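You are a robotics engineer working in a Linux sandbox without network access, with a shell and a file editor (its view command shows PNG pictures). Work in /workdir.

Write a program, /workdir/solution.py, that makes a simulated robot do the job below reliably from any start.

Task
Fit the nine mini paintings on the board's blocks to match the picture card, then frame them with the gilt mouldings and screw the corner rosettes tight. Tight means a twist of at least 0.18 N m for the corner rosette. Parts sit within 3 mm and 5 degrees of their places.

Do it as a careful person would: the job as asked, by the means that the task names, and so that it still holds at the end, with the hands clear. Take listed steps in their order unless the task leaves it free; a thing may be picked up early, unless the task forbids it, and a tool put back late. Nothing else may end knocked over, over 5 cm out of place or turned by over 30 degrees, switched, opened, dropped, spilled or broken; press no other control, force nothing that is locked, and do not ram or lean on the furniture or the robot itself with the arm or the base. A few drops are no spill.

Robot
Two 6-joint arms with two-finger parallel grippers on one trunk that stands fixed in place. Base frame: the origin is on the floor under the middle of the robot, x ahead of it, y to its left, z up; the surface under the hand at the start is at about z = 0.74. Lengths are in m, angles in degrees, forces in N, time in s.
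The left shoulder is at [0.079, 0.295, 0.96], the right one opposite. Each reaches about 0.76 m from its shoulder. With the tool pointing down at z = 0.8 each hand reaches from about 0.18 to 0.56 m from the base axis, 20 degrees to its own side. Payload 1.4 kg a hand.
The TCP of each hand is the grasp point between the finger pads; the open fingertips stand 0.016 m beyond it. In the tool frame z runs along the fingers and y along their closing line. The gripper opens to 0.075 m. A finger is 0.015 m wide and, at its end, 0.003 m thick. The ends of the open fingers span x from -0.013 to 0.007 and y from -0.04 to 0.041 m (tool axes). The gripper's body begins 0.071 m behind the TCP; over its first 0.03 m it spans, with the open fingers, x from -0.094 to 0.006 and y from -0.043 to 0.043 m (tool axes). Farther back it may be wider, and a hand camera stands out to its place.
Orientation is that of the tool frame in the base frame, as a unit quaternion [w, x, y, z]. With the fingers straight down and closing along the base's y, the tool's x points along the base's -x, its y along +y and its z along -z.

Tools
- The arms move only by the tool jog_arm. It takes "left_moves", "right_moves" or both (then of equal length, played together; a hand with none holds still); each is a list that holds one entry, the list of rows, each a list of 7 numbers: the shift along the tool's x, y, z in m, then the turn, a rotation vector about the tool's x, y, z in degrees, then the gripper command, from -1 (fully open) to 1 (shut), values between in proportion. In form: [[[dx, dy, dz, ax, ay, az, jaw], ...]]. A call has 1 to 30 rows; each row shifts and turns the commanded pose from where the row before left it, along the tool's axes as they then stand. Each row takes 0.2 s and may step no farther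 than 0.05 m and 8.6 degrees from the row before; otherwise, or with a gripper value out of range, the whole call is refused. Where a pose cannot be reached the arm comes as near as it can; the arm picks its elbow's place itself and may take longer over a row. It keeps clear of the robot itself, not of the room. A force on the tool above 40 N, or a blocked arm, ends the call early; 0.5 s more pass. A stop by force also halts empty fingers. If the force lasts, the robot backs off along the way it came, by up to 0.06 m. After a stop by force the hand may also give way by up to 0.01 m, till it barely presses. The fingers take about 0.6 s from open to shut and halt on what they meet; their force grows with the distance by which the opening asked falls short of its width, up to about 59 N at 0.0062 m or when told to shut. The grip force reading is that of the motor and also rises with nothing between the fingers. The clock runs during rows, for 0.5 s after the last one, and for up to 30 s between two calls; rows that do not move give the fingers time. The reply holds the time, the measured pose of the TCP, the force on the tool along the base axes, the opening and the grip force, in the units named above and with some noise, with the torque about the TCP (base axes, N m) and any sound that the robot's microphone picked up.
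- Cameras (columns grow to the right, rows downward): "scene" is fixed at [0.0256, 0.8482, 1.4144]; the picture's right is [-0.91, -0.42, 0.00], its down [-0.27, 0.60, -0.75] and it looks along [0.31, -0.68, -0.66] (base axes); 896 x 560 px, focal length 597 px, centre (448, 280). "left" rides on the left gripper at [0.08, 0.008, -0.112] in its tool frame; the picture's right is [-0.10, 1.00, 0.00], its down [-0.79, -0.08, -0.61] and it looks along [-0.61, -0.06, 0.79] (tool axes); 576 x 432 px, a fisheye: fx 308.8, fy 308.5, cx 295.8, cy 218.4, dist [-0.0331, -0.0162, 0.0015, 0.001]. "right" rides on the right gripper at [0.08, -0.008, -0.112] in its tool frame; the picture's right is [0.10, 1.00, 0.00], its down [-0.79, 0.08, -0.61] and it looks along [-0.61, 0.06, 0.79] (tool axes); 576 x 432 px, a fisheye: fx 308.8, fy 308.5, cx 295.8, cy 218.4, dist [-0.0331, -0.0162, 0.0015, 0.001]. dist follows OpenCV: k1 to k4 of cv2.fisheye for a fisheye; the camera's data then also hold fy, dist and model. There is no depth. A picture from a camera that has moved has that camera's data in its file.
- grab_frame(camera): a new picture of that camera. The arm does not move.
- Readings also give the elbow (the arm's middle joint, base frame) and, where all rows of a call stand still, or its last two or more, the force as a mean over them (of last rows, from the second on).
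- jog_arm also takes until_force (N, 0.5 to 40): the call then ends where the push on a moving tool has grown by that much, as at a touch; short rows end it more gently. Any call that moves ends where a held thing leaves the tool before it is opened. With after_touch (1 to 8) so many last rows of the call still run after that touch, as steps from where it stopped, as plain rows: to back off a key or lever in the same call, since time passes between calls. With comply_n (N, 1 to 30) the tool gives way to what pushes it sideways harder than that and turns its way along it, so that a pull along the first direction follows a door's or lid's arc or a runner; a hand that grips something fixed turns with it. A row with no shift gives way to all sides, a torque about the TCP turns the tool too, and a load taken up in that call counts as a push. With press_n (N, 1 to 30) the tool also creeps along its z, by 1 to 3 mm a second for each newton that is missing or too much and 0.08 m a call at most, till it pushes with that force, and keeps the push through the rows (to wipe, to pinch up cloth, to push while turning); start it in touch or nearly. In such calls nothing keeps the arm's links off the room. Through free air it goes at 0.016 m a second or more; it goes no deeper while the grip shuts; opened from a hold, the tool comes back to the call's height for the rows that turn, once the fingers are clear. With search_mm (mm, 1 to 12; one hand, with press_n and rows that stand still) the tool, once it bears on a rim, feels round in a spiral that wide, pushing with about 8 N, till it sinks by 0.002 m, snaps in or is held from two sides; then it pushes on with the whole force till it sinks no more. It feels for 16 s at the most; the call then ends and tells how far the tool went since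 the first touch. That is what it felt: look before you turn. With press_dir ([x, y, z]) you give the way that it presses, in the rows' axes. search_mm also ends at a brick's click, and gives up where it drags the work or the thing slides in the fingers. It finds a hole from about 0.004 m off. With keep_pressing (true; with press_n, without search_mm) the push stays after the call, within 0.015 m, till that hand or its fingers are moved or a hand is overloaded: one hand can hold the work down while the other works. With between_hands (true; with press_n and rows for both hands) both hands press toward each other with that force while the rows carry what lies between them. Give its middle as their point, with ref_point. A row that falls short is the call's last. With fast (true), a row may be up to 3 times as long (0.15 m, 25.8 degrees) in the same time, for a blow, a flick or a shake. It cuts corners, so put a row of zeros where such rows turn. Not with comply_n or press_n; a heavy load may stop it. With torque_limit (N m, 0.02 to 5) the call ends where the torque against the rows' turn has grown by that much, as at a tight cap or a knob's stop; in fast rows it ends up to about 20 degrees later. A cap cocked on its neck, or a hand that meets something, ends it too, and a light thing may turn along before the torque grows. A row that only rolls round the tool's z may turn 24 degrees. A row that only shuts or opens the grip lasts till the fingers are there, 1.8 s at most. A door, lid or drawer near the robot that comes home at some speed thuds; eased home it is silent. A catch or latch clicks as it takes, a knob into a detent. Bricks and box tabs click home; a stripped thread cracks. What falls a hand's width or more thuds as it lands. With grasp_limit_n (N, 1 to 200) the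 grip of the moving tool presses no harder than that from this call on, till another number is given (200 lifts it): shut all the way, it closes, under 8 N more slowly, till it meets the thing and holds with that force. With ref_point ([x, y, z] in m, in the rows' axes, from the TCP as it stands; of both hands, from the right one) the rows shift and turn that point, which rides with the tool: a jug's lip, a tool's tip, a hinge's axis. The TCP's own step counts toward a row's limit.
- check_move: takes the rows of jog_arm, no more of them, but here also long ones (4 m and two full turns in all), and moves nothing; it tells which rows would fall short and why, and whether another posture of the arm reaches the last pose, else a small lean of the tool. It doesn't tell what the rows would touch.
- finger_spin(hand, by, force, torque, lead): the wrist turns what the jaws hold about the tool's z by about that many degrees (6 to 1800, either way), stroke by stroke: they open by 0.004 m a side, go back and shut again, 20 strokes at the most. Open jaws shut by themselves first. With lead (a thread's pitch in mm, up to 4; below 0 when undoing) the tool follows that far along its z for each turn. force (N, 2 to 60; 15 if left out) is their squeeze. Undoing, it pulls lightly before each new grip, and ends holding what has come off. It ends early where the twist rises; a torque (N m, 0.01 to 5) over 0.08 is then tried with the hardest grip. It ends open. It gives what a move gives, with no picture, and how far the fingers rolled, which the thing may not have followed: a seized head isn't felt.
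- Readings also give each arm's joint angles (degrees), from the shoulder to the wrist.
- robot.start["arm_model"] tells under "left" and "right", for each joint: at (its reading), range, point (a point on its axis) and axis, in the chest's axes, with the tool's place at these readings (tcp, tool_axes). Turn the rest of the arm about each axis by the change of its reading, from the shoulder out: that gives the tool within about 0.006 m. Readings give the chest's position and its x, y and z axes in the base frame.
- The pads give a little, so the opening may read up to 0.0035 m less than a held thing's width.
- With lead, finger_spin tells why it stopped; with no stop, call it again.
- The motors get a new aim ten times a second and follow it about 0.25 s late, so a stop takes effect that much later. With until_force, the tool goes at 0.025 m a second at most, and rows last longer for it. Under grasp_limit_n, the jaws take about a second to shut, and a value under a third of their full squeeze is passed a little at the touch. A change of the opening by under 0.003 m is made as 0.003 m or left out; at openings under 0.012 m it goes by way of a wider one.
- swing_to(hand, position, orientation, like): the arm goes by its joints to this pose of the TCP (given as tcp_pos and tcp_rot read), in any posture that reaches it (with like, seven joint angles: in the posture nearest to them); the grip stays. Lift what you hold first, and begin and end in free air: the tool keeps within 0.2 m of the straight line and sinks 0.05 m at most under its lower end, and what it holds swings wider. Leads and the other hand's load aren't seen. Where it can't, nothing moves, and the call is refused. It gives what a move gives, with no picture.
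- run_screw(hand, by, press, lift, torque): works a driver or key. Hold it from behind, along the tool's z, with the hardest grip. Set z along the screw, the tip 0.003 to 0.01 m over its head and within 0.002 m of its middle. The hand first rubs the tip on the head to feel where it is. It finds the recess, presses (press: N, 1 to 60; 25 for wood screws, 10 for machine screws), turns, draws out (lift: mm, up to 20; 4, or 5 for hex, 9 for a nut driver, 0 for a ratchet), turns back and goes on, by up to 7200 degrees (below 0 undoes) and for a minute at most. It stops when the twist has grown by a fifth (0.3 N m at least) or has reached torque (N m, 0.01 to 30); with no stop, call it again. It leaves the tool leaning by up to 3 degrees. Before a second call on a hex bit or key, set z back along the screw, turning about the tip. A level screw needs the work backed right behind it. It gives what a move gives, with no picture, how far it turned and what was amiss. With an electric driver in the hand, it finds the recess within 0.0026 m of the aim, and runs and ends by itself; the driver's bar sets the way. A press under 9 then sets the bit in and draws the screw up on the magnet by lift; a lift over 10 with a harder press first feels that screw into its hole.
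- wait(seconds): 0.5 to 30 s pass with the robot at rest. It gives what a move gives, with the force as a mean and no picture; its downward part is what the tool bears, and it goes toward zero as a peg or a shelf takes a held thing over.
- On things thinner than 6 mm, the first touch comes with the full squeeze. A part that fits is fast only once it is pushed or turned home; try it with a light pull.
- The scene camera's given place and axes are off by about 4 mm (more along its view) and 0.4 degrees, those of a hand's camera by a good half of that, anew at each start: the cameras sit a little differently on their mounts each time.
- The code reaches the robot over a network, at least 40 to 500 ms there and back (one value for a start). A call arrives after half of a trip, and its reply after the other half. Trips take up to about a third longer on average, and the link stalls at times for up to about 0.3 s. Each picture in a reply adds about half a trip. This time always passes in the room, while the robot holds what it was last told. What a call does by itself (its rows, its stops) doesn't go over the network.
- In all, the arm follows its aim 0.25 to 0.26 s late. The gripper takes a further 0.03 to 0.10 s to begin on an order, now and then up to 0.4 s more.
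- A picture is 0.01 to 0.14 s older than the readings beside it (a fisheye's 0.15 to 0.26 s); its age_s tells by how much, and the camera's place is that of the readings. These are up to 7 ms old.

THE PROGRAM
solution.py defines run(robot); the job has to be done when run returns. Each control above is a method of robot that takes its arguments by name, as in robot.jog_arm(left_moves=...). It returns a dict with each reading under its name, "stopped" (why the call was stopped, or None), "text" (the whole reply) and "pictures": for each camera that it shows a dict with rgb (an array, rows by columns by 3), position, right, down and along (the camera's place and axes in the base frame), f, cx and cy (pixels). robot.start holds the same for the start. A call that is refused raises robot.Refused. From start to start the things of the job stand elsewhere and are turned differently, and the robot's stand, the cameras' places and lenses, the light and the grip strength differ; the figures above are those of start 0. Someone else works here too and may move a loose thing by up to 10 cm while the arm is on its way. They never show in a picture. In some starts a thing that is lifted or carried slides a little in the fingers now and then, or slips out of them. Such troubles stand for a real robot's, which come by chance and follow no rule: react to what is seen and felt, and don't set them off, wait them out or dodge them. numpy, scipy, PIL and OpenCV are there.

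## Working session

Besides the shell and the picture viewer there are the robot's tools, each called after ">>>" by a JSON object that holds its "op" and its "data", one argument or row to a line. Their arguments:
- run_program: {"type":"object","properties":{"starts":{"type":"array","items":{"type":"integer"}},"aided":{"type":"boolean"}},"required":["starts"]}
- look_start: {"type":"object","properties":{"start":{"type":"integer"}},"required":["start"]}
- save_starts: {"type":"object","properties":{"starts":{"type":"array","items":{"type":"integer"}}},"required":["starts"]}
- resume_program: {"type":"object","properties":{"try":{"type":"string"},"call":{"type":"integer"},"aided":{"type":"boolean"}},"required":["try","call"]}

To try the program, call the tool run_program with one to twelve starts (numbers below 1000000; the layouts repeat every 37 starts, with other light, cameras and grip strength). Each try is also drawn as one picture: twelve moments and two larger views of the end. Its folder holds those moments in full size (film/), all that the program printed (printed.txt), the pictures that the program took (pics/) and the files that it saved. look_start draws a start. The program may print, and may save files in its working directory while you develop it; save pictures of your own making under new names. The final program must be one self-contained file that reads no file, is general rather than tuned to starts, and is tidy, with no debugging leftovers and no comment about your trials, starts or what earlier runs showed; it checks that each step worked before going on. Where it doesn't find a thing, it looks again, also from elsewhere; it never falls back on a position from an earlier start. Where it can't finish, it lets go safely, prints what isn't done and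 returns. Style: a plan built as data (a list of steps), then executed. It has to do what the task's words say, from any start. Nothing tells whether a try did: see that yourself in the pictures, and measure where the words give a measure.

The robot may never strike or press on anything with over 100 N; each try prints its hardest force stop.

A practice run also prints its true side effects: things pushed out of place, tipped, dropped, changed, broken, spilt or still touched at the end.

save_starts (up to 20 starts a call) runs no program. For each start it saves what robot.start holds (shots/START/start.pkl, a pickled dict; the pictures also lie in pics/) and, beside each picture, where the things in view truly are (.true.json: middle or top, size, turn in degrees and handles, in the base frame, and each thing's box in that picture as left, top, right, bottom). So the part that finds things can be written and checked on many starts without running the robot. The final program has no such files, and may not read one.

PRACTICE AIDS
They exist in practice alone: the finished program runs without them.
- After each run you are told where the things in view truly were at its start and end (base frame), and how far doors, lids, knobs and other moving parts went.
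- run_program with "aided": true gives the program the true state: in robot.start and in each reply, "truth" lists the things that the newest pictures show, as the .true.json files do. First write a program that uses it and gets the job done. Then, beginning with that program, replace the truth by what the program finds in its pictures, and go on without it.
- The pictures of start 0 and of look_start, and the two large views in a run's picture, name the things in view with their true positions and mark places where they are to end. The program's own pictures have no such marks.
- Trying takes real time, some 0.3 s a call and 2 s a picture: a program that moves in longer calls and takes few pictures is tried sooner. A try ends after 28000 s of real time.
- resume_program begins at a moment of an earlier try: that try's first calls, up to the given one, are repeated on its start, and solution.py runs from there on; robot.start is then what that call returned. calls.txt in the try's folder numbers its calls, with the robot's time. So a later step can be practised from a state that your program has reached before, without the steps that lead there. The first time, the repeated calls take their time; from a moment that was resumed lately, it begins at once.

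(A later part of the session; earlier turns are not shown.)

>>> {"op": "run_program", "data": {
  "starts": [43,3700,3703,3704,3705,3707,3708,3710,3711,3722,3723],
  "aided": true
}}

```text
start 43: the program ran to its end; ended at 2648 s after 1553 calls; force stops 0; side effects: none; picture: runs/050_start43/film.png
truly, at the start (base frame, m): mounting board middle [0.428, 0.094, 0.757], turned -17.0 degrees; mini painting middle [0.423, 0.527, 0.746], turned -89.0 degrees; mini painting middle [0.215, 0.188, 0.746], turned 92.0 degrees; mini painting middle [0.628, 0.414, 0.746], turned 73.0 degrees; mini painting middle [0.49, 0.431, 0.746], turned 122.0 degrees; mini painting middle [0.315, 0.507, 0.746], turned -173.0 degrees; mini painting middle [0.268, 0.302, 0.746], turned 151.0 degrees; mini painting middle [0.367, 0.378, 0.746], turned -3.0 degrees; mini painting middle [0.537, 0.326, 0.746], turned -141.0 degrees; mini painting middle [0.362, 0.306, 0.746], turned 5.0 degrees; gilt moulding middle [0.352, -0.1, 0.747], turned -1.0 degrees; gilt moulding middle [0.401, -0.152, 0.747], turned -178.0 degrees; gilt moulding middle [0.38, -0.202, 0.747], turned -180.0 degrees; gilt moulding middle [0.408, -0.251, 0.747], turned -4.0 degrees; corner rosette middle [0.27, -0.319, 0.746], turned -41.0 degrees; corner rosette middle [0.57, -0.305, 0.746], turned 79.0 degrees
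truly, at the end (base frame, m): mounting board middle [0.417, 0.064, 0.757], turned -3.0 degrees; mini painting middle [0.486, 0.127, 0.762], turned -93.0 degrees; mini painting middle [0.483, 0.061, 0.762], turned -94.0 degrees; mini painting middle [0.48, -0.005, 0.762], turned -93.0 degrees; mini painting middle [0.42, 0.13, 0.762], turned -93.0 degrees; mini painting middle [0.417, 0.065, 0.762], turned -93.0 degrees; mini painting middle [0.414, -0.002, 0.762], turned -93.0 degrees; mini painting middle [0.354, 0.133, 0.762], turned -93.0 degrees; mini painting middle [0.351, 0.067, 0.762], turned -93.0 degrees; mini painting middle [0.348, 0.001, 0.762], turned -93.0 degrees; gilt moulding middle [0.532, 0.058, 0.759], turned 88.0 degrees; gilt moulding middle [0.422, 0.179, 0.759], turned 177.0 degrees; gilt moulding middle [0.303, 0.07, 0.759], turned -93.0 degrees; gilt moulding middle [0.411, -0.05, 0.759], turned -3.0 degrees; corner rosette middle [0.307, 0.185, 0.772], turned -54.0 degrees; corner rosette middle [0.297, -0.045, 0.772], turned 67.0 degrees
lay moulding 2: stopped in row 6 (right hand): the held thing left the tool; the commanded pose is now the measured one
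start rosette 1: stopped in row 12 (right hand): the held thing left the tool; the commanded pose is now the measured one
Done.

start 3700: the program ran to its end; ended at 2646 s after 1667 calls; force stops 0; side effects: none; picture: runs/050_start3700/film.png
truly, at the start (base frame, m): mounting board middle [0.38, 0.09, 0.757], turned -90.0 degrees; mini painting middle [0.267, 0.345, 0.746], turned -172.0 degrees; mini painting middle [0.234, 0.535, 0.746], turned 76.0 degrees; mini painting middle [0.403, 0.434, 0.746], turned 32.0 degrees; mini painting middle [0.32, 0.454, 0.746], turned 166.0 degrees; mini painting middle [0.336, 0.545, 0.746], turned 160.0 degrees; mini painting middle [0.557, 0.234, 0.746], turned 6.0 degrees; mini painting middle [0.214, 0.198, 0.746], turned 92.0 degrees; mini painting middle [0.568, 0.082, 0.746], turned 13.0 degrees; mini painting middle [0.489, 0.49, 0.746], turned -63.0 degrees; gilt moulding middle [0.328, -0.104, 0.747], turned -1.0 degrees; gilt moulding middle [0.38, -0.146, 0.747], turned -180.0 degrees; gilt moulding middle [0.325, -0.205, 0.747], turned 179.0 degrees; gilt moulding middle [0.376, -0.28, 0.747], turned -1.0 degrees; corner rosette middle [0.648, -0.259, 0.746], turned 69.0 degrees; corner rosette middle [0.583, -0.199, 0.746], turned -68.0 degrees
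truly, at the end (base frame, m): mounting board middle [0.381, 0.071, 0.757], turned -96.0 degrees; mini painting middle [0.453, 0.129, 0.762], turned -95.0 degrees; mini painting middle [0.447, 0.064, 0.762], turned -96.0 degrees; mini painting middle [0.44, -0.002, 0.762], turned -96.0 degrees; mini painting middle [0.388, 0.136, 0.762], turned -96.0 degrees; mini painting middle [0.381, 0.071, 0.762], turned -96.0 degrees; mini painting middle [0.374, 0.005, 0.762], turned -95.0 degrees; mini painting middle [0.322, 0.143, 0.762], turned -96.0 degrees; mini painting middle [0.315, 0.077, 0.762], turned -95.0 degrees; mini painting middle [0.309, 0.011, 0.762], turned -96.0 degrees; gilt moulding middle [0.266, 0.081, 0.759], turned -96.0 degrees; gilt moulding middle [0.495, 0.059, 0.759], turned 84.0 degrees; gilt moulding middle [0.393, 0.186, 0.759], turned 174.0 degrees; gilt moulding middle [0.369, -0.043, 0.759], turned -6.0 degrees; corner rosette middle [0.278, 0.197, 0.772], turned 101.0 degrees; corner rosette middle [0.255, -0.032, 0.772], turned -60.0 degrees
Done.

start 3703: the program ran to its end; ended at 2863 s after 1618 calls; force stops 0; side effects: none; picture: runs/050_start3703/film.png
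truly, at the start (base frame, m): mounting board middle [0.363, 0.001, 0.757], turned -95.0 degrees; mini painting middle [0.534, 0.217, 0.746], turned 38.0 degrees; mini painting middle [0.272, 0.205, 0.746], turned -154.0 degrees; mini painting middle [0.371, 0.493, 0.746], turned 152.0 degrees; mini painting middle [0.464, 0.432, 0.746], turned -9.0 degrees; mini painting middle [0.27, 0.417, 0.746], turned -13.0 degrees; mini painting middle [0.328, 0.312, 0.746], turned 166.0 degrees; mini painting middle [0.561, 0.039, 0.746], turned 57.0 degrees; mini painting middle [0.375, 0.203, 0.746], turned -19.0 degrees; mini painting middle [0.42, 0.295, 0.746], turned -163.0 degrees; gilt moulding middle [0.346, -0.189, 0.747], turned -2.0 degrees; gilt moulding middle [0.331, -0.248, 0.747], turned -177.0 degrees; gilt moulding middle [0.358, -0.312, 0.747], turned 179.0 degrees; gilt moulding middle [0.399, -0.415, 0.747], turned 177.0 degrees; corner rosette middle [0.288, -0.484, 0.746], turned 125.0 degrees; corner rosette middle [0.64, -0.33, 0.746], turned -24.0 degrees
truly, at the end (base frame, m): mounting board middle [0.39, 0.021, 0.757], turned -94.0 degrees; mini painting middle [0.461, 0.083, 0.762], turned -94.0 degrees; mini painting middle [0.457, 0.017, 0.762], turned -94.0 degrees; mini painting middle [0.452, -0.049, 0.762], turned -94.0 degrees; mini painting middle [0.395, 0.086, 0.762], turned -94.0 degrees; mini painting middle [0.39, 0.02, 0.762], turned -93.0 degrees; mini painting middle [0.387, -0.045, 0.762], turned -94.0 degrees; mini painting middle [0.329, 0.09, 0.762], turned -94.0 degrees; mini painting middle [0.325, 0.025, 0.762], turned -94.0 degrees; mini painting middle [0.321, -0.042, 0.762], turned -94.0 degrees; gilt moulding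 middle [0.383, -0.094, 0.759], turned -4.0 degrees; gilt moulding middle [0.276, 0.028, 0.759], turned -94.0 degrees; gilt moulding middle [0.397, 0.135, 0.759], turned 176.0 degrees; gilt moulding middle [0.505, 0.013, 0.759], turned 87.0 degrees; corner rosette middle [0.498, -0.101, 0.772], turned 173.0 degrees; corner rosette middle [0.512, 0.128, 0.772], turned -66.0 degrees
fit painting 6: the painting is not where it was
fit painting 8: stopped in row 4 (left hand): the held thing left the tool; the commanded pose is now the measured one
fit painting 8: the painting is not where it was
Done.

start 3704: the program ran to its end; ended at 2160 s after 1087 calls; force stops 0; side effects: none; picture: runs/050_start3704/film.png
truly, at the start (base frame, m): mounting board middle [0.457, 0.135, 0.757], turned -88.0 degrees; mini painting middle [0.661, 0.336, 0.746], turned -69.0 degrees; mini painting middle [0.396, 0.497, 0.746], turned 122.0 degrees; mini painting middle [0.577, 0.358, 0.746], turned -18.0 degrees; mini painting middle [0.502, 0.457, 0.746], turned 166.0 degrees; mini painting middle [0.467, 0.585, 0.746], turned -177.0 degrees; mini painting middle [0.65, 0.618, 0.746], turned -98.0 degrees; mini painting middle [0.341, 0.357, 0.746], turned 139.0 degrees; mini painting middle [0.433, 0.35, 0.746], turned 111.0 degrees; mini painting middle [0.722, 0.49, 0.746], turned 146.0 degrees; gilt moulding middle [0.492, -0.039, 0.747], turned 4.0 degrees; gilt moulding middle [0.474, -0.106, 0.747], turned -179.0 degrees; gilt moulding middle [0.434, -0.161, 0.747], turned -177.0 degrees; gilt moulding middle [0.469, -0.21, 0.747], turned -1.0 degrees; corner rosette middle [0.395, -0.322, 0.746], turned -166.0 degrees; corner rosette middle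 [0.423, -0.262, 0.746], turned -105.0 degrees
truly, at the end (base frame, m): mounting board middle [0.4, 0.024, 0.757], turned -90.0 degrees; mini painting middle [0.466, 0.089, 0.762], turned -90.0 degrees; mini painting middle [0.465, 0.024, 0.762], turned -90.0 degrees; mini painting middle [0.465, -0.042, 0.762], turned -90.0 degrees; mini painting middle [0.4, 0.09, 0.762], turned -90.0 degrees; mini painting middle [0.399, 0.024, 0.762], turned -90.0 degrees; mini painting middle [0.399, -0.042, 0.762], turned -90.0 degrees; mini painting middle [0.334, 0.09, 0.762], turned -90.0 degrees; mini painting middle [0.333, -0.042, 0.762], turned -90.0 degrees; gilt moulding middle [0.494, -0.256, 0.756], turned 2.0 degrees; gilt moulding middle [0.284, 0.024, 0.759], turned -90.0 degrees; gilt moulding middle [0.401, 0.139, 0.759], turned 179.0 degrees; gilt moulding middle [0.4, -0.094, 0.759], turned 0.0 degrees; corner rosette middle [0.395, -0.322, 0.746], turned -166.0 degrees; corner rosette middle [0.423, -0.262, 0.746], turned -105.0 degrees; corner rosette middle [0.703, -0.169, 0.746], turned -138.0 degrees
lay moulding 1: stopped in row 5 (right hand): the held thing left the tool; the commanded pose is now the measured one
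lay moulding 1: the moulding is not where it was
find lost parts: a rosette is not to be found
find lost parts: a rosette is not to be found
Not done: find lost parts; turn parts face up; lay moulding 1; check moulding 1; start rosette 1; start rosette 2; start rosette 3; start rosette 4; tighten rosette 1; tighten rosette 2; tighten rosette 3; tighten rosette 4; check painting 1; check painting 2; check painting 3; check painting 4; check painting 5; check painting 6; check painting 7; check painting 8; check painting 9; slide the board back

start 3705: the program ran to its end; ended at 2287 s after 1342 calls; force stops 0; side effects: none; picture: runs/050_start3705/film.png
truly, at the start (base frame, m): mounting board middle [0.49, 0.1, 0.757], turned -173.0 degrees; mini painting middle [0.412, 0.592, 0.746], turned 155.0 degrees; mini painting middle [0.427, 0.294, 0.746], turned 116.0 degrees; mini painting middle [0.553, 0.292, 0.746], turned -61.0 degrees; mini painting middle [0.444, 0.495, 0.746], turned 131.0 degrees; mini painting middle [0.316, 0.458, 0.746], turned 106.0 degrees; mini painting middle [0.505, 0.403, 0.746], turned -124.0 degrees; mini painting middle [0.406, 0.373, 0.746], turned -172.0 degrees; mini painting middle [0.528, 0.534, 0.746], turned -165.0 degrees; mini painting middle [0.595, 0.399, 0.746], turned -76.0 degrees; gilt moulding middle [0.409, -0.079, 0.747], turned -4.0 degrees; gilt moulding middle [0.465, -0.149, 0.747], turned 176.0 degrees; gilt moulding middle [0.554, -0.209, 0.747], turned -4.0 degrees; gilt moulding middle [0.531, -0.413, 0.747], turned 158.0 degrees; corner rosette middle [0.587, -0.3, 0.746], turned 160.0 degrees; corner rosette middle [0.446, -0.3, 0.746], turned 17.0 degrees
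truly, at the end (base frame, m): mounting board middle [0.398, 0.023, 0.757], turned -180.0 degrees; mini painting middle [0.464, 0.089, 0.762], turned -89.0 degrees; mini painting middle [0.464, 0.023, 0.762], turned -90.0 degrees; mini painting middle [0.464, -0.043, 0.762], turned -90.0 degrees; mini painting middle [0.398, 0.089, 0.762], turned -90.0 degrees; mini painting middle [0.398, 0.023, 0.762], turned -91.0 degrees; mini painting middle [0.398, -0.043, 0.762], turned -89.0 degrees; mini painting middle [0.332, 0.088, 0.762], turned -90.0 degrees; mini painting middle [0.332, 0.022, 0.762], turned -90.0 degrees; mini painting middle [0.332, -0.043, 0.762], turned -91.0 degrees; gilt moulding middle [0.398, -0.093, 0.759], turned 0.0 degrees; gilt moulding middle [0.397, 0.137, 0.759], turned -180.0 degrees; gilt moulding middle [0.513, 0.023, 0.759], turned 90.0 degrees; gilt moulding middle [0.281, 0.024, 0.759], turned -90.0 degrees; corner rosette middle [0.587, -0.3, 0.746], turned 160.0 degrees; corner rosette middle [0.298, -0.098, 0.776], turned 114.0 degrees
fit painting 5: stopped in row 9 (left hand): the held thing left the tool; the commanded pose is now the measured one
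lay moulding 2: stopped in row 4 (right hand): the held thing left the tool; the commanded pose is now the measured one
start rosette 2: stopped in row 8 (right hand): the held thing left the tool; the commanded pose is now the measured one
start rosette 3: stopped in row 11 (right hand): the held thing left the tool; the commanded pose is now the measured one
clear the board: the rosette is not where it was
clear the board: the rosette is not where it was
clear the board: the rosette is not where it was
clear the board: the rosette is not where it was
clear the board: the rosette is not where it was
clear the board: the rosette is not where it was
clear the board: the rosette is not where it was
clear the board: the rosette is not where it was
clear the board: the rosette is not where it was
clear the board: the rosette is not where it was
clear the board: the rosette is not where it was
clear the board: the rosette is not where it was
clear the board: the rosette is not where it was
clear the board: the rosette is not where it was
clear the board: the rosette is not where it was
clear the board: the rosette is not where it was
clear the board: the rosette is not where it was
clear the board: the rosette is not where it was
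clear the board: the rosette is not where it was
dev stop

start 3707: the program ran to its end; ended at 3035 s after 1839 calls; force stops 0; side effects: none; picture: runs/050_start3707/film.png
truly, at the start (base frame, m): mounting board middle [0.41, 0.136, 0.757], turned -95.0 degrees; mini painting middle [0.505, 0.479, 0.746], turned 71.0 degrees; mini painting middle [0.301, 0.328, 0.746], turned 129.0 degrees; mini painting middle [0.607, 0.185, 0.746], turned -107.0 degrees; mini painting middle [0.301, 0.547, 0.746], turned -77.0 degrees; mini painting middle [0.659, 0.596, 0.746], turned -64.0 degrees; mini painting middle [0.528, 0.34, 0.746], turned -35.0 degrees; mini painting middle [0.468, 0.602, 0.746], turned -55.0 degrees; mini painting middle [0.607, 0.486, 0.746], turned -29.0 degrees; mini painting middle [0.441, 0.394, 0.746], turned 43.0 degrees; gilt moulding middle [0.436, -0.032, 0.747], turned 0.0 degrees; gilt moulding middle [0.45, -0.075, 0.747], turned 179.0 degrees; gilt moulding middle [0.38, -0.163, 0.747], turned 4.0 degrees; gilt moulding middle [0.481, -0.361, 0.747], turned 13.0 degrees; corner rosette middle [0.277, -0.367, 0.746], turned 56.0 degrees; corner rosette middle [0.623, -0.234, 0.746], turned 54.0 degrees
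truly, at the end (base frame, m): mounting board middle [0.403, 0.11, 0.757], turned -94.0 degrees; mini painting middle [0.474, 0.17, 0.762], turned -94.0 degrees; mini painting middle [0.469, 0.104, 0.762], turned -94.0 degrees; mini painting middle [0.464, 0.038, 0.762], turned -94.0 degrees; mini painting middle [0.408, 0.175, 0.762], turned -94.0 degrees; mini painting middle [0.404, 0.11, 0.762], turned -94.0 degrees; mini painting middle [0.399, 0.043, 0.762], turned -94.0 degrees; mini painting middle [0.342, 0.18, 0.762], turned -94.0 degrees; mini painting middle [0.338, 0.114, 0.762], turned -94.0 degrees; mini painting middle [0.333, 0.048, 0.762], turned -94.0 degrees; gilt moulding middle [0.289, 0.118, 0.759], turned -94.0 degrees; gilt moulding middle [0.413, 0.224, 0.759], turned 176.0 degrees; gilt moulding middle [0.396, -0.005, 0.759], turned -4.0 degrees; gilt moulding middle [0.518, 0.101, 0.759], turned 86.0 degrees; corner rosette middle [0.526, 0.216, 0.772], turned -48.0 degrees; corner rosette middle [0.28, 0.003, 0.772], turned 70.0 degrees
fit painting 1: the painting is not where it was
fit painting 8: the painting is not where it was
start rosette 4: the rosette does not go onto its stud
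Done.

start 3708: the program ran to its end; ended at 3396 s after 1675 calls; force stops 0; side effects: none; picture: runs/050_start3708/film.png
truly, at the start (base frame, m): mounting board middle [0.457, 0.12, 0.757], turned -5.0 degrees; mini painting middle [0.447, 0.459, 0.746], turned 161.0 degrees; mini painting middle [0.334, 0.657, 0.746], turned 124.0 degrees; mini painting middle [0.557, 0.566, 0.746], turned 57.0 degrees; mini painting middle [0.564, 0.364, 0.746], turned -90.0 degrees; mini painting middle [0.659, 0.4, 0.746], turned -54.0 degrees; mini painting middle [0.407, 0.561, 0.746], turned 36.0 degrees; mini painting middle [0.264, 0.56, 0.746], turned 163.0 degrees; mini painting middle [0.367, 0.388, 0.746], turned 85.0 degrees; mini painting middle [0.26, 0.415, 0.746], turned -116.0 degrees; gilt moulding middle [0.274, 0.118, 0.747], turned -94.0 degrees; gilt moulding middle [0.394, -0.057, 0.747], turned 2.0 degrees; gilt moulding middle [0.352, -0.142, 0.747], turned -176.0 degrees; gilt moulding middle [0.363, -0.247, 0.747], turned 1.0 degrees; corner rosette middle [0.348, -0.316, 0.746], turned 79.0 degrees; corner rosette middle [0.605, -0.14, 0.746], turned 38.0 degrees
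truly, at the end (base frame, m): mounting board middle [0.442, 0.097, 0.757], turned -3.0 degrees; mini painting middle [0.511, 0.159, 0.762], turned -93.0 degrees; mini painting middle [0.508, 0.094, 0.762], turned -93.0 degrees; mini painting middle [0.505, 0.027, 0.762], turned -93.0 degrees; mini painting middle [0.445, 0.162, 0.762], turned -92.0 degrees; mini painting middle [0.442, 0.097, 0.762], turned -93.0 degrees; mini painting middle [0.44, 0.031, 0.762], turned -93.0 degrees; mini painting middle [0.379, 0.165, 0.762], turned -93.0 degrees; mini painting middle [0.377, 0.099, 0.762], turned -93.0 degrees; mini painting middle [0.374, 0.033, 0.762], turned -92.0 degrees; gilt moulding middle [0.328, 0.101, 0.759], turned -93.0 degrees; gilt moulding middle [0.438, -0.018, 0.759], turned -3.0 degrees; gilt moulding middle [0.448, 0.211, 0.759], turned 177.0 degrees; gilt moulding middle [0.558, 0.092, 0.759], turned 87.0 degrees; corner rosette middle [0.322, -0.013, 0.772], turned 80.0 degrees; corner rosette middle [0.563, 0.206, 0.772], turned -1.0 degrees
fit painting 3: the painting is not where it was
Done.

start 3710: the program ran to its end; ended at 2570 s after 1543 calls; force stops 0; side effects: none; picture: runs/050_start3710/film.png
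truly, at the start (base frame, m): mounting board middle [0.489, -0.045, 0.757], turned 79.0 degrees; mini painting middle [0.463, 0.315, 0.746], turned -55.0 degrees; mini painting middle [0.367, 0.262, 0.746], turned 35.0 degrees; mini painting middle [0.689, 0.038, 0.746], turned -174.0 degrees; mini painting middle [0.722, 0.284, 0.746], turned -42.0 degrees; mini painting middle [0.349, 0.46, 0.746], turned -175.0 degrees; mini painting middle [0.351, 0.161, 0.746], turned 85.0 degrees; mini painting middle [0.586, 0.441, 0.746], turned -145.0 degrees; mini painting middle [0.549, 0.216, 0.746], turned -165.0 degrees; mini painting middle [0.477, 0.47, 0.746], turned -160.0 degrees; gilt moulding middle [0.485, -0.365, 0.747], turned -179.0 degrees; gilt moulding middle [0.448, -0.242, 0.747], turned -180.0 degrees; gilt moulding middle [0.454, -0.285, 0.747], turned -179.0 degrees; gilt moulding middle [0.425, -0.554, 0.747], turned -10.0 degrees; corner rosette middle [0.32, -0.479, 0.746], turned -111.0 degrees; corner rosette middle [0.315, -0.406, 0.746], turned 92.0 degrees
truly, at the end (base frame, m): mounting board middle [0.41, 0.002, 0.757], turned 89.0 degrees; mini painting middle [0.477, 0.068, 0.762], turned -90.0 degrees; mini painting middle [0.476, 0.002, 0.762], turned -91.0 degrees; mini painting middle [0.475, -0.065, 0.762], turned -91.0 degrees; mini painting middle [0.411, 0.068, 0.762], turned -91.0 degrees; mini painting middle [0.41, 0.002, 0.762], turned -91.0 degrees; mini painting middle [0.41, -0.064, 0.762], turned -90.0 degrees; mini painting middle [0.345, 0.069, 0.762], turned -91.0 degrees; mini painting middle [0.344, 0.003, 0.762], turned -92.0 degrees; mini painting middle [0.344, -0.063, 0.762], turned -92.0 degrees; gilt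 moulding middle [0.41, -0.115, 0.759], turned -1.0 degrees; gilt moulding middle [0.294, 0.003, 0.759], turned -91.0 degrees; gilt moulding middle [0.411, 0.119, 0.759], turned 179.0 degrees; gilt moulding middle [0.529, 0.001, 0.759], turned 89.0 degrees; corner rosette middle [0.297, 0.118, 0.778], turned -153.0 degrees; corner rosette middle [0.527, 0.116, 0.778], turned -66.0 degrees
fit painting 3: the painting is not where it was
fit painting 4: the painting lies out of this grasp's reach
fit painting 3: the spot on the table is not free
check moulding 1: the moulding does not sit in its place
start rosette 2: the board is not where it was
start rosette 2: the board is not where it was
start rosette 2: the board is not where it was
start rosette 2: the board is not where it was
start rosette 2: the board is not where it was
start rosette 2: the board is not where it was
start rosette 2: the board is not where it was
start rosette 2: the board is not where it was
Not done: start rosette 2; tighten rosette 1; tighten rosette 2; tighten rosette 3; tighten rosette 4; check painting 1; check painting 2; check painting 3; check painting 4; check painting 5; check painting 6; check painting 7; check painting 8; check painting 9; slide the board back

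start 3711: the program ran to its end; ended at 3187 s after 1604 calls; force stops 0; side effects: none; picture: runs/050_start3711/film.png
truly, at the start (base frame, m): mounting board middle [0.38, -0.01, 0.757], turned -90.0 degrees; mini painting middle [0.377, 0.339, 0.746], turned 154.0 degrees; mini painting middle [0.243, 0.182, 0.746], turned -131.0 degrees; mini painting middle [0.591, 0.352, 0.746], turned 94.0 degrees; mini painting middle [0.583, 0.28, 0.746], turned 93.0 degrees; mini painting middle [0.371, 0.439, 0.746], turned -155.0 degrees; mini painting middle [0.371, 0.243, 0.746], turned 108.0 degrees; mini painting middle [0.242, 0.302, 0.746], turned 88.0 degrees; mini painting middle [0.212, -0.011, 0.746], turned 180.0 degrees; mini painting middle [0.565, 0.116, 0.746], turned 142.0 degrees; gilt moulding middle [0.382, -0.191, 0.747], turned -1.0 degrees; gilt moulding middle [0.325, -0.242, 0.747], turned 176.0 degrees; gilt moulding middle [0.392, -0.298, 0.747], turned -178.0 degrees; gilt moulding middle [0.595, -0.419, 0.747], turned -3.0 degrees; corner rosette middle [0.404, -0.508, 0.746], turned -139.0 degrees; corner rosette middle [0.392, -0.37, 0.746], turned -90.0 degrees
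truly, at the end (base frame, m): mounting board middle [0.383, 0.016, 0.757], turned -93.0 degrees; mini painting middle [0.453, 0.078, 0.762], turned -92.0 degrees; mini painting middle [0.449, 0.012, 0.762], turned -93.0 degrees; mini painting middle [0.445, -0.054, 0.762], turned -93.0 degrees; mini painting middle [0.387, 0.081, 0.762], turned -93.0 degrees; mini painting middle [0.383, 0.016, 0.762], turned -93.0 degrees; mini painting middle [0.379, -0.05, 0.762], turned -93.0 degrees; mini painting middle [0.321, 0.085, 0.762], turned -93.0 degrees; mini painting middle [0.317, 0.019, 0.762], turned -93.0 degrees; mini painting middle [0.314, -0.047, 0.762], turned -93.0 degrees; gilt moulding middle [0.378, -0.099, 0.759], turned -3.0 degrees; gilt moulding middle [0.268, 0.022, 0.759], turned -93.0 degrees; gilt moulding middle [0.39, 0.131, 0.759], turned 177.0 degrees; gilt moulding middle [0.498, 0.01, 0.759], turned 87.0 degrees; corner rosette middle [0.491, -0.105, 0.772], turned -89.0 degrees; corner rosette middle [0.262, -0.093, 0.772], turned -68.0 degrees
fit painting 1: the fingers met something
start rosette 1: stopped in row 8 (right hand): the held thing left the tool; the commanded pose is now the measured one
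tighten rosette 4: the rosette is not where the hand expects it
Done.

start 3722: the program ran to its end; ended at 2868 s after 1766 calls; force stops 0; side effects: none; picture: runs/050_start3722/film.png
truly, at the start (base frame, m): mounting board middle [0.43, 0.09, 0.757], turned -90.0 degrees; mini painting middle [0.619, 0.227, 0.746], turned -66.0 degrees; mini painting middle [0.41, 0.275, 0.746], turned 88.0 degrees; mini painting middle [0.28, 0.368, 0.746], turned 3.0 degrees; mini painting middle [0.423, 0.57, 0.746], turned -148.0 degrees; mini painting middle [0.423, 0.451, 0.746], turned -44.0 degrees; mini painting middle [0.397, 0.353, 0.746], turned 4.0 degrees; mini painting middle [0.599, 0.552, 0.746], turned 165.0 degrees; mini painting middle [0.641, 0.112, 0.746], turned 38.0 degrees; mini painting middle [0.587, 0.429, 0.746], turned -105.0 degrees; gilt moulding middle [0.505, -0.084, 0.747], turned 177.0 degrees; gilt moulding middle [0.361, -0.146, 0.747], turned -179.0 degrees; gilt moulding middle [0.484, -0.209, 0.747], turned 176.0 degrees; gilt moulding middle [0.43, -0.258, 0.747], turned 0.0 degrees; corner rosette middle [0.472, -0.325, 0.746], turned 152.0 degrees; corner rosette middle [0.523, -0.459, 0.746], turned -33.0 degrees
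truly, at the end (base frame, m): mounting board middle [0.422, 0.057, 0.757], turned -91.0 degrees; mini painting middle [0.489, 0.122, 0.762], turned -91.0 degrees; mini painting middle [0.488, 0.056, 0.762], turned -91.0 degrees; mini painting middle [0.487, -0.01, 0.762], turned -91.0 degrees; mini painting middle [0.423, 0.123, 0.762], turned -91.0 degrees; mini painting middle [0.423, 0.058, 0.762], turned -91.0 degrees; mini painting middle [0.421, -0.009, 0.762], turned -91.0 degrees; mini painting middle [0.357, 0.124, 0.762], turned -90.0 degrees; mini painting middle [0.356, 0.058, 0.762], turned -91.0 degrees; mini painting middle [0.356, -0.008, 0.762], turned -91.0 degrees; gilt moulding middle [0.424, 0.172, 0.759], turned 179.0 degrees; gilt moulding middle [0.538, 0.056, 0.759], turned 89.0 degrees; gilt moulding middle [0.308, 0.059, 0.759], turned -91.0 degrees; gilt moulding middle [0.42, -0.057, 0.759], turned -1.0 degrees; corner rosette middle [0.539, 0.171, 0.772], turned 95.0 degrees; corner rosette middle [0.536, -0.059, 0.772], turned 4.0 degrees
bring the board within reach: the spot on the table is not free
recover: the spot on the table is not free
bring the board within reach: the spot on the table is not free
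recover: the spot on the table is not free
recover: the spot on the table is not free
recover: the spot on the table is not free
lay moulding 1: stopped in row 3 (right hand): the arm was blocked; the commanded pose is now the measured one
Done.

start 3723: the program ran to its end; ended at 2916 s after 1747 calls; force stops 0; side effects: none; picture: runs/050_start3723/film.png
truly, at the start (base frame, m): mounting board middle [0.478, -0.021, 0.757], turned -23.0 degrees; mini painting middle [0.44, 0.212, 0.746], turned 128.0 degrees; mini painting middle [0.291, 0.275, 0.746], turned 25.0 degrees; mini painting middle [0.531, 0.462, 0.746], turned 110.0 degrees; mini painting middle [0.301, 0.353, 0.746], turned 80.0 degrees; mini painting middle [0.272, 0.437, 0.746], turned 133.0 degrees; mini painting middle [0.372, 0.339, 0.746], turned 90.0 degrees; mini painting middle [0.469, 0.324, 0.746], turned -57.0 degrees; mini painting middle [0.604, 0.275, 0.746], turned 28.0 degrees; mini painting middle [0.444, 0.501, 0.746], turned 5.0 degrees; gilt moulding middle [0.66, -0.373, 0.747], turned 106.0 degrees; gilt moulding middle [0.45, -0.234, 0.747], turned 172.0 degrees; gilt moulding middle [0.404, -0.31, 0.747], turned -177.0 degrees; gilt moulding middle [0.456, -0.369, 0.747], turned 0.0 degrees; corner rosette middle [0.417, -0.524, 0.746], turned -12.0 degrees; corner rosette middle [0.357, -0.554, 0.746], turned -91.0 degrees
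truly, at the end (base frame, m): mounting board middle [0.468, -0.017, 0.757], turned -11.0 degrees; mini painting middle [0.546, 0.035, 0.762], turned -101.0 degrees; mini painting middle [0.533, -0.03, 0.762], turned -101.0 degrees; mini painting middle [0.52, -0.095, 0.762], turned -102.0 degrees; mini painting middle [0.481, 0.048, 0.762], turned -102.0 degrees; mini painting middle [0.468, -0.017, 0.762], turned -101.0 degrees; mini painting middle [0.455, -0.082, 0.762], turned -101.0 degrees; mini painting middle [0.416, 0.06, 0.762], turned -101.0 degrees; mini painting middle [0.404, -0.004, 0.762], turned -101.0 degrees; mini painting middle [0.391, -0.069, 0.762], turned -101.0 degrees; gilt moulding middle [0.356, 0.005, 0.759], turned -101.0 degrees; gilt moulding middle [0.446, -0.13, 0.759], turned -11.0 degrees; gilt moulding middle [0.491, 0.095, 0.759], turned 169.0 degrees; gilt moulding middle [0.581, -0.04, 0.759], turned 79.0 degrees; corner rosette middle [0.333, -0.107, 0.772], turned -1.0 degrees; corner rosette middle [0.378, 0.118, 0.772], turned -50.0 degrees
start rosette 1: the rosette does not go onto its stud
Done.
```

```bash
cd /workdir; mkdir -p tmp/src_ctx13 && cp src/*.py tmp/src_ctx13/; ls runs | tail -30; wc -l src/*.py
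```

```text
045_start31
046_start30
047_start31
048_start33
048_start34
048_start35
048_start36
048_start43
048_start54
048_start55
048_start64
049_start34
049_start3701
049_start3702
049_start3709
049_start3712
049_start3720
049_start3732
049_start43
050_start3700
050_start3703
050_start3704
050_start3705
050_start3707
050_start3708
050_start3710
050_start3711
050_start3722
050_start3723
050_start43
   109 src/a_geometry.py
   216 src/b_arm.py
   156 src/c_shapes.py
   264 src/d_vision.py
    66 src/e_calibration.py
   353 src/f_scene.py
   181 src/g_room.py
   666 src/h_job.py
    80 src/i_plan.py
  2091 total
```

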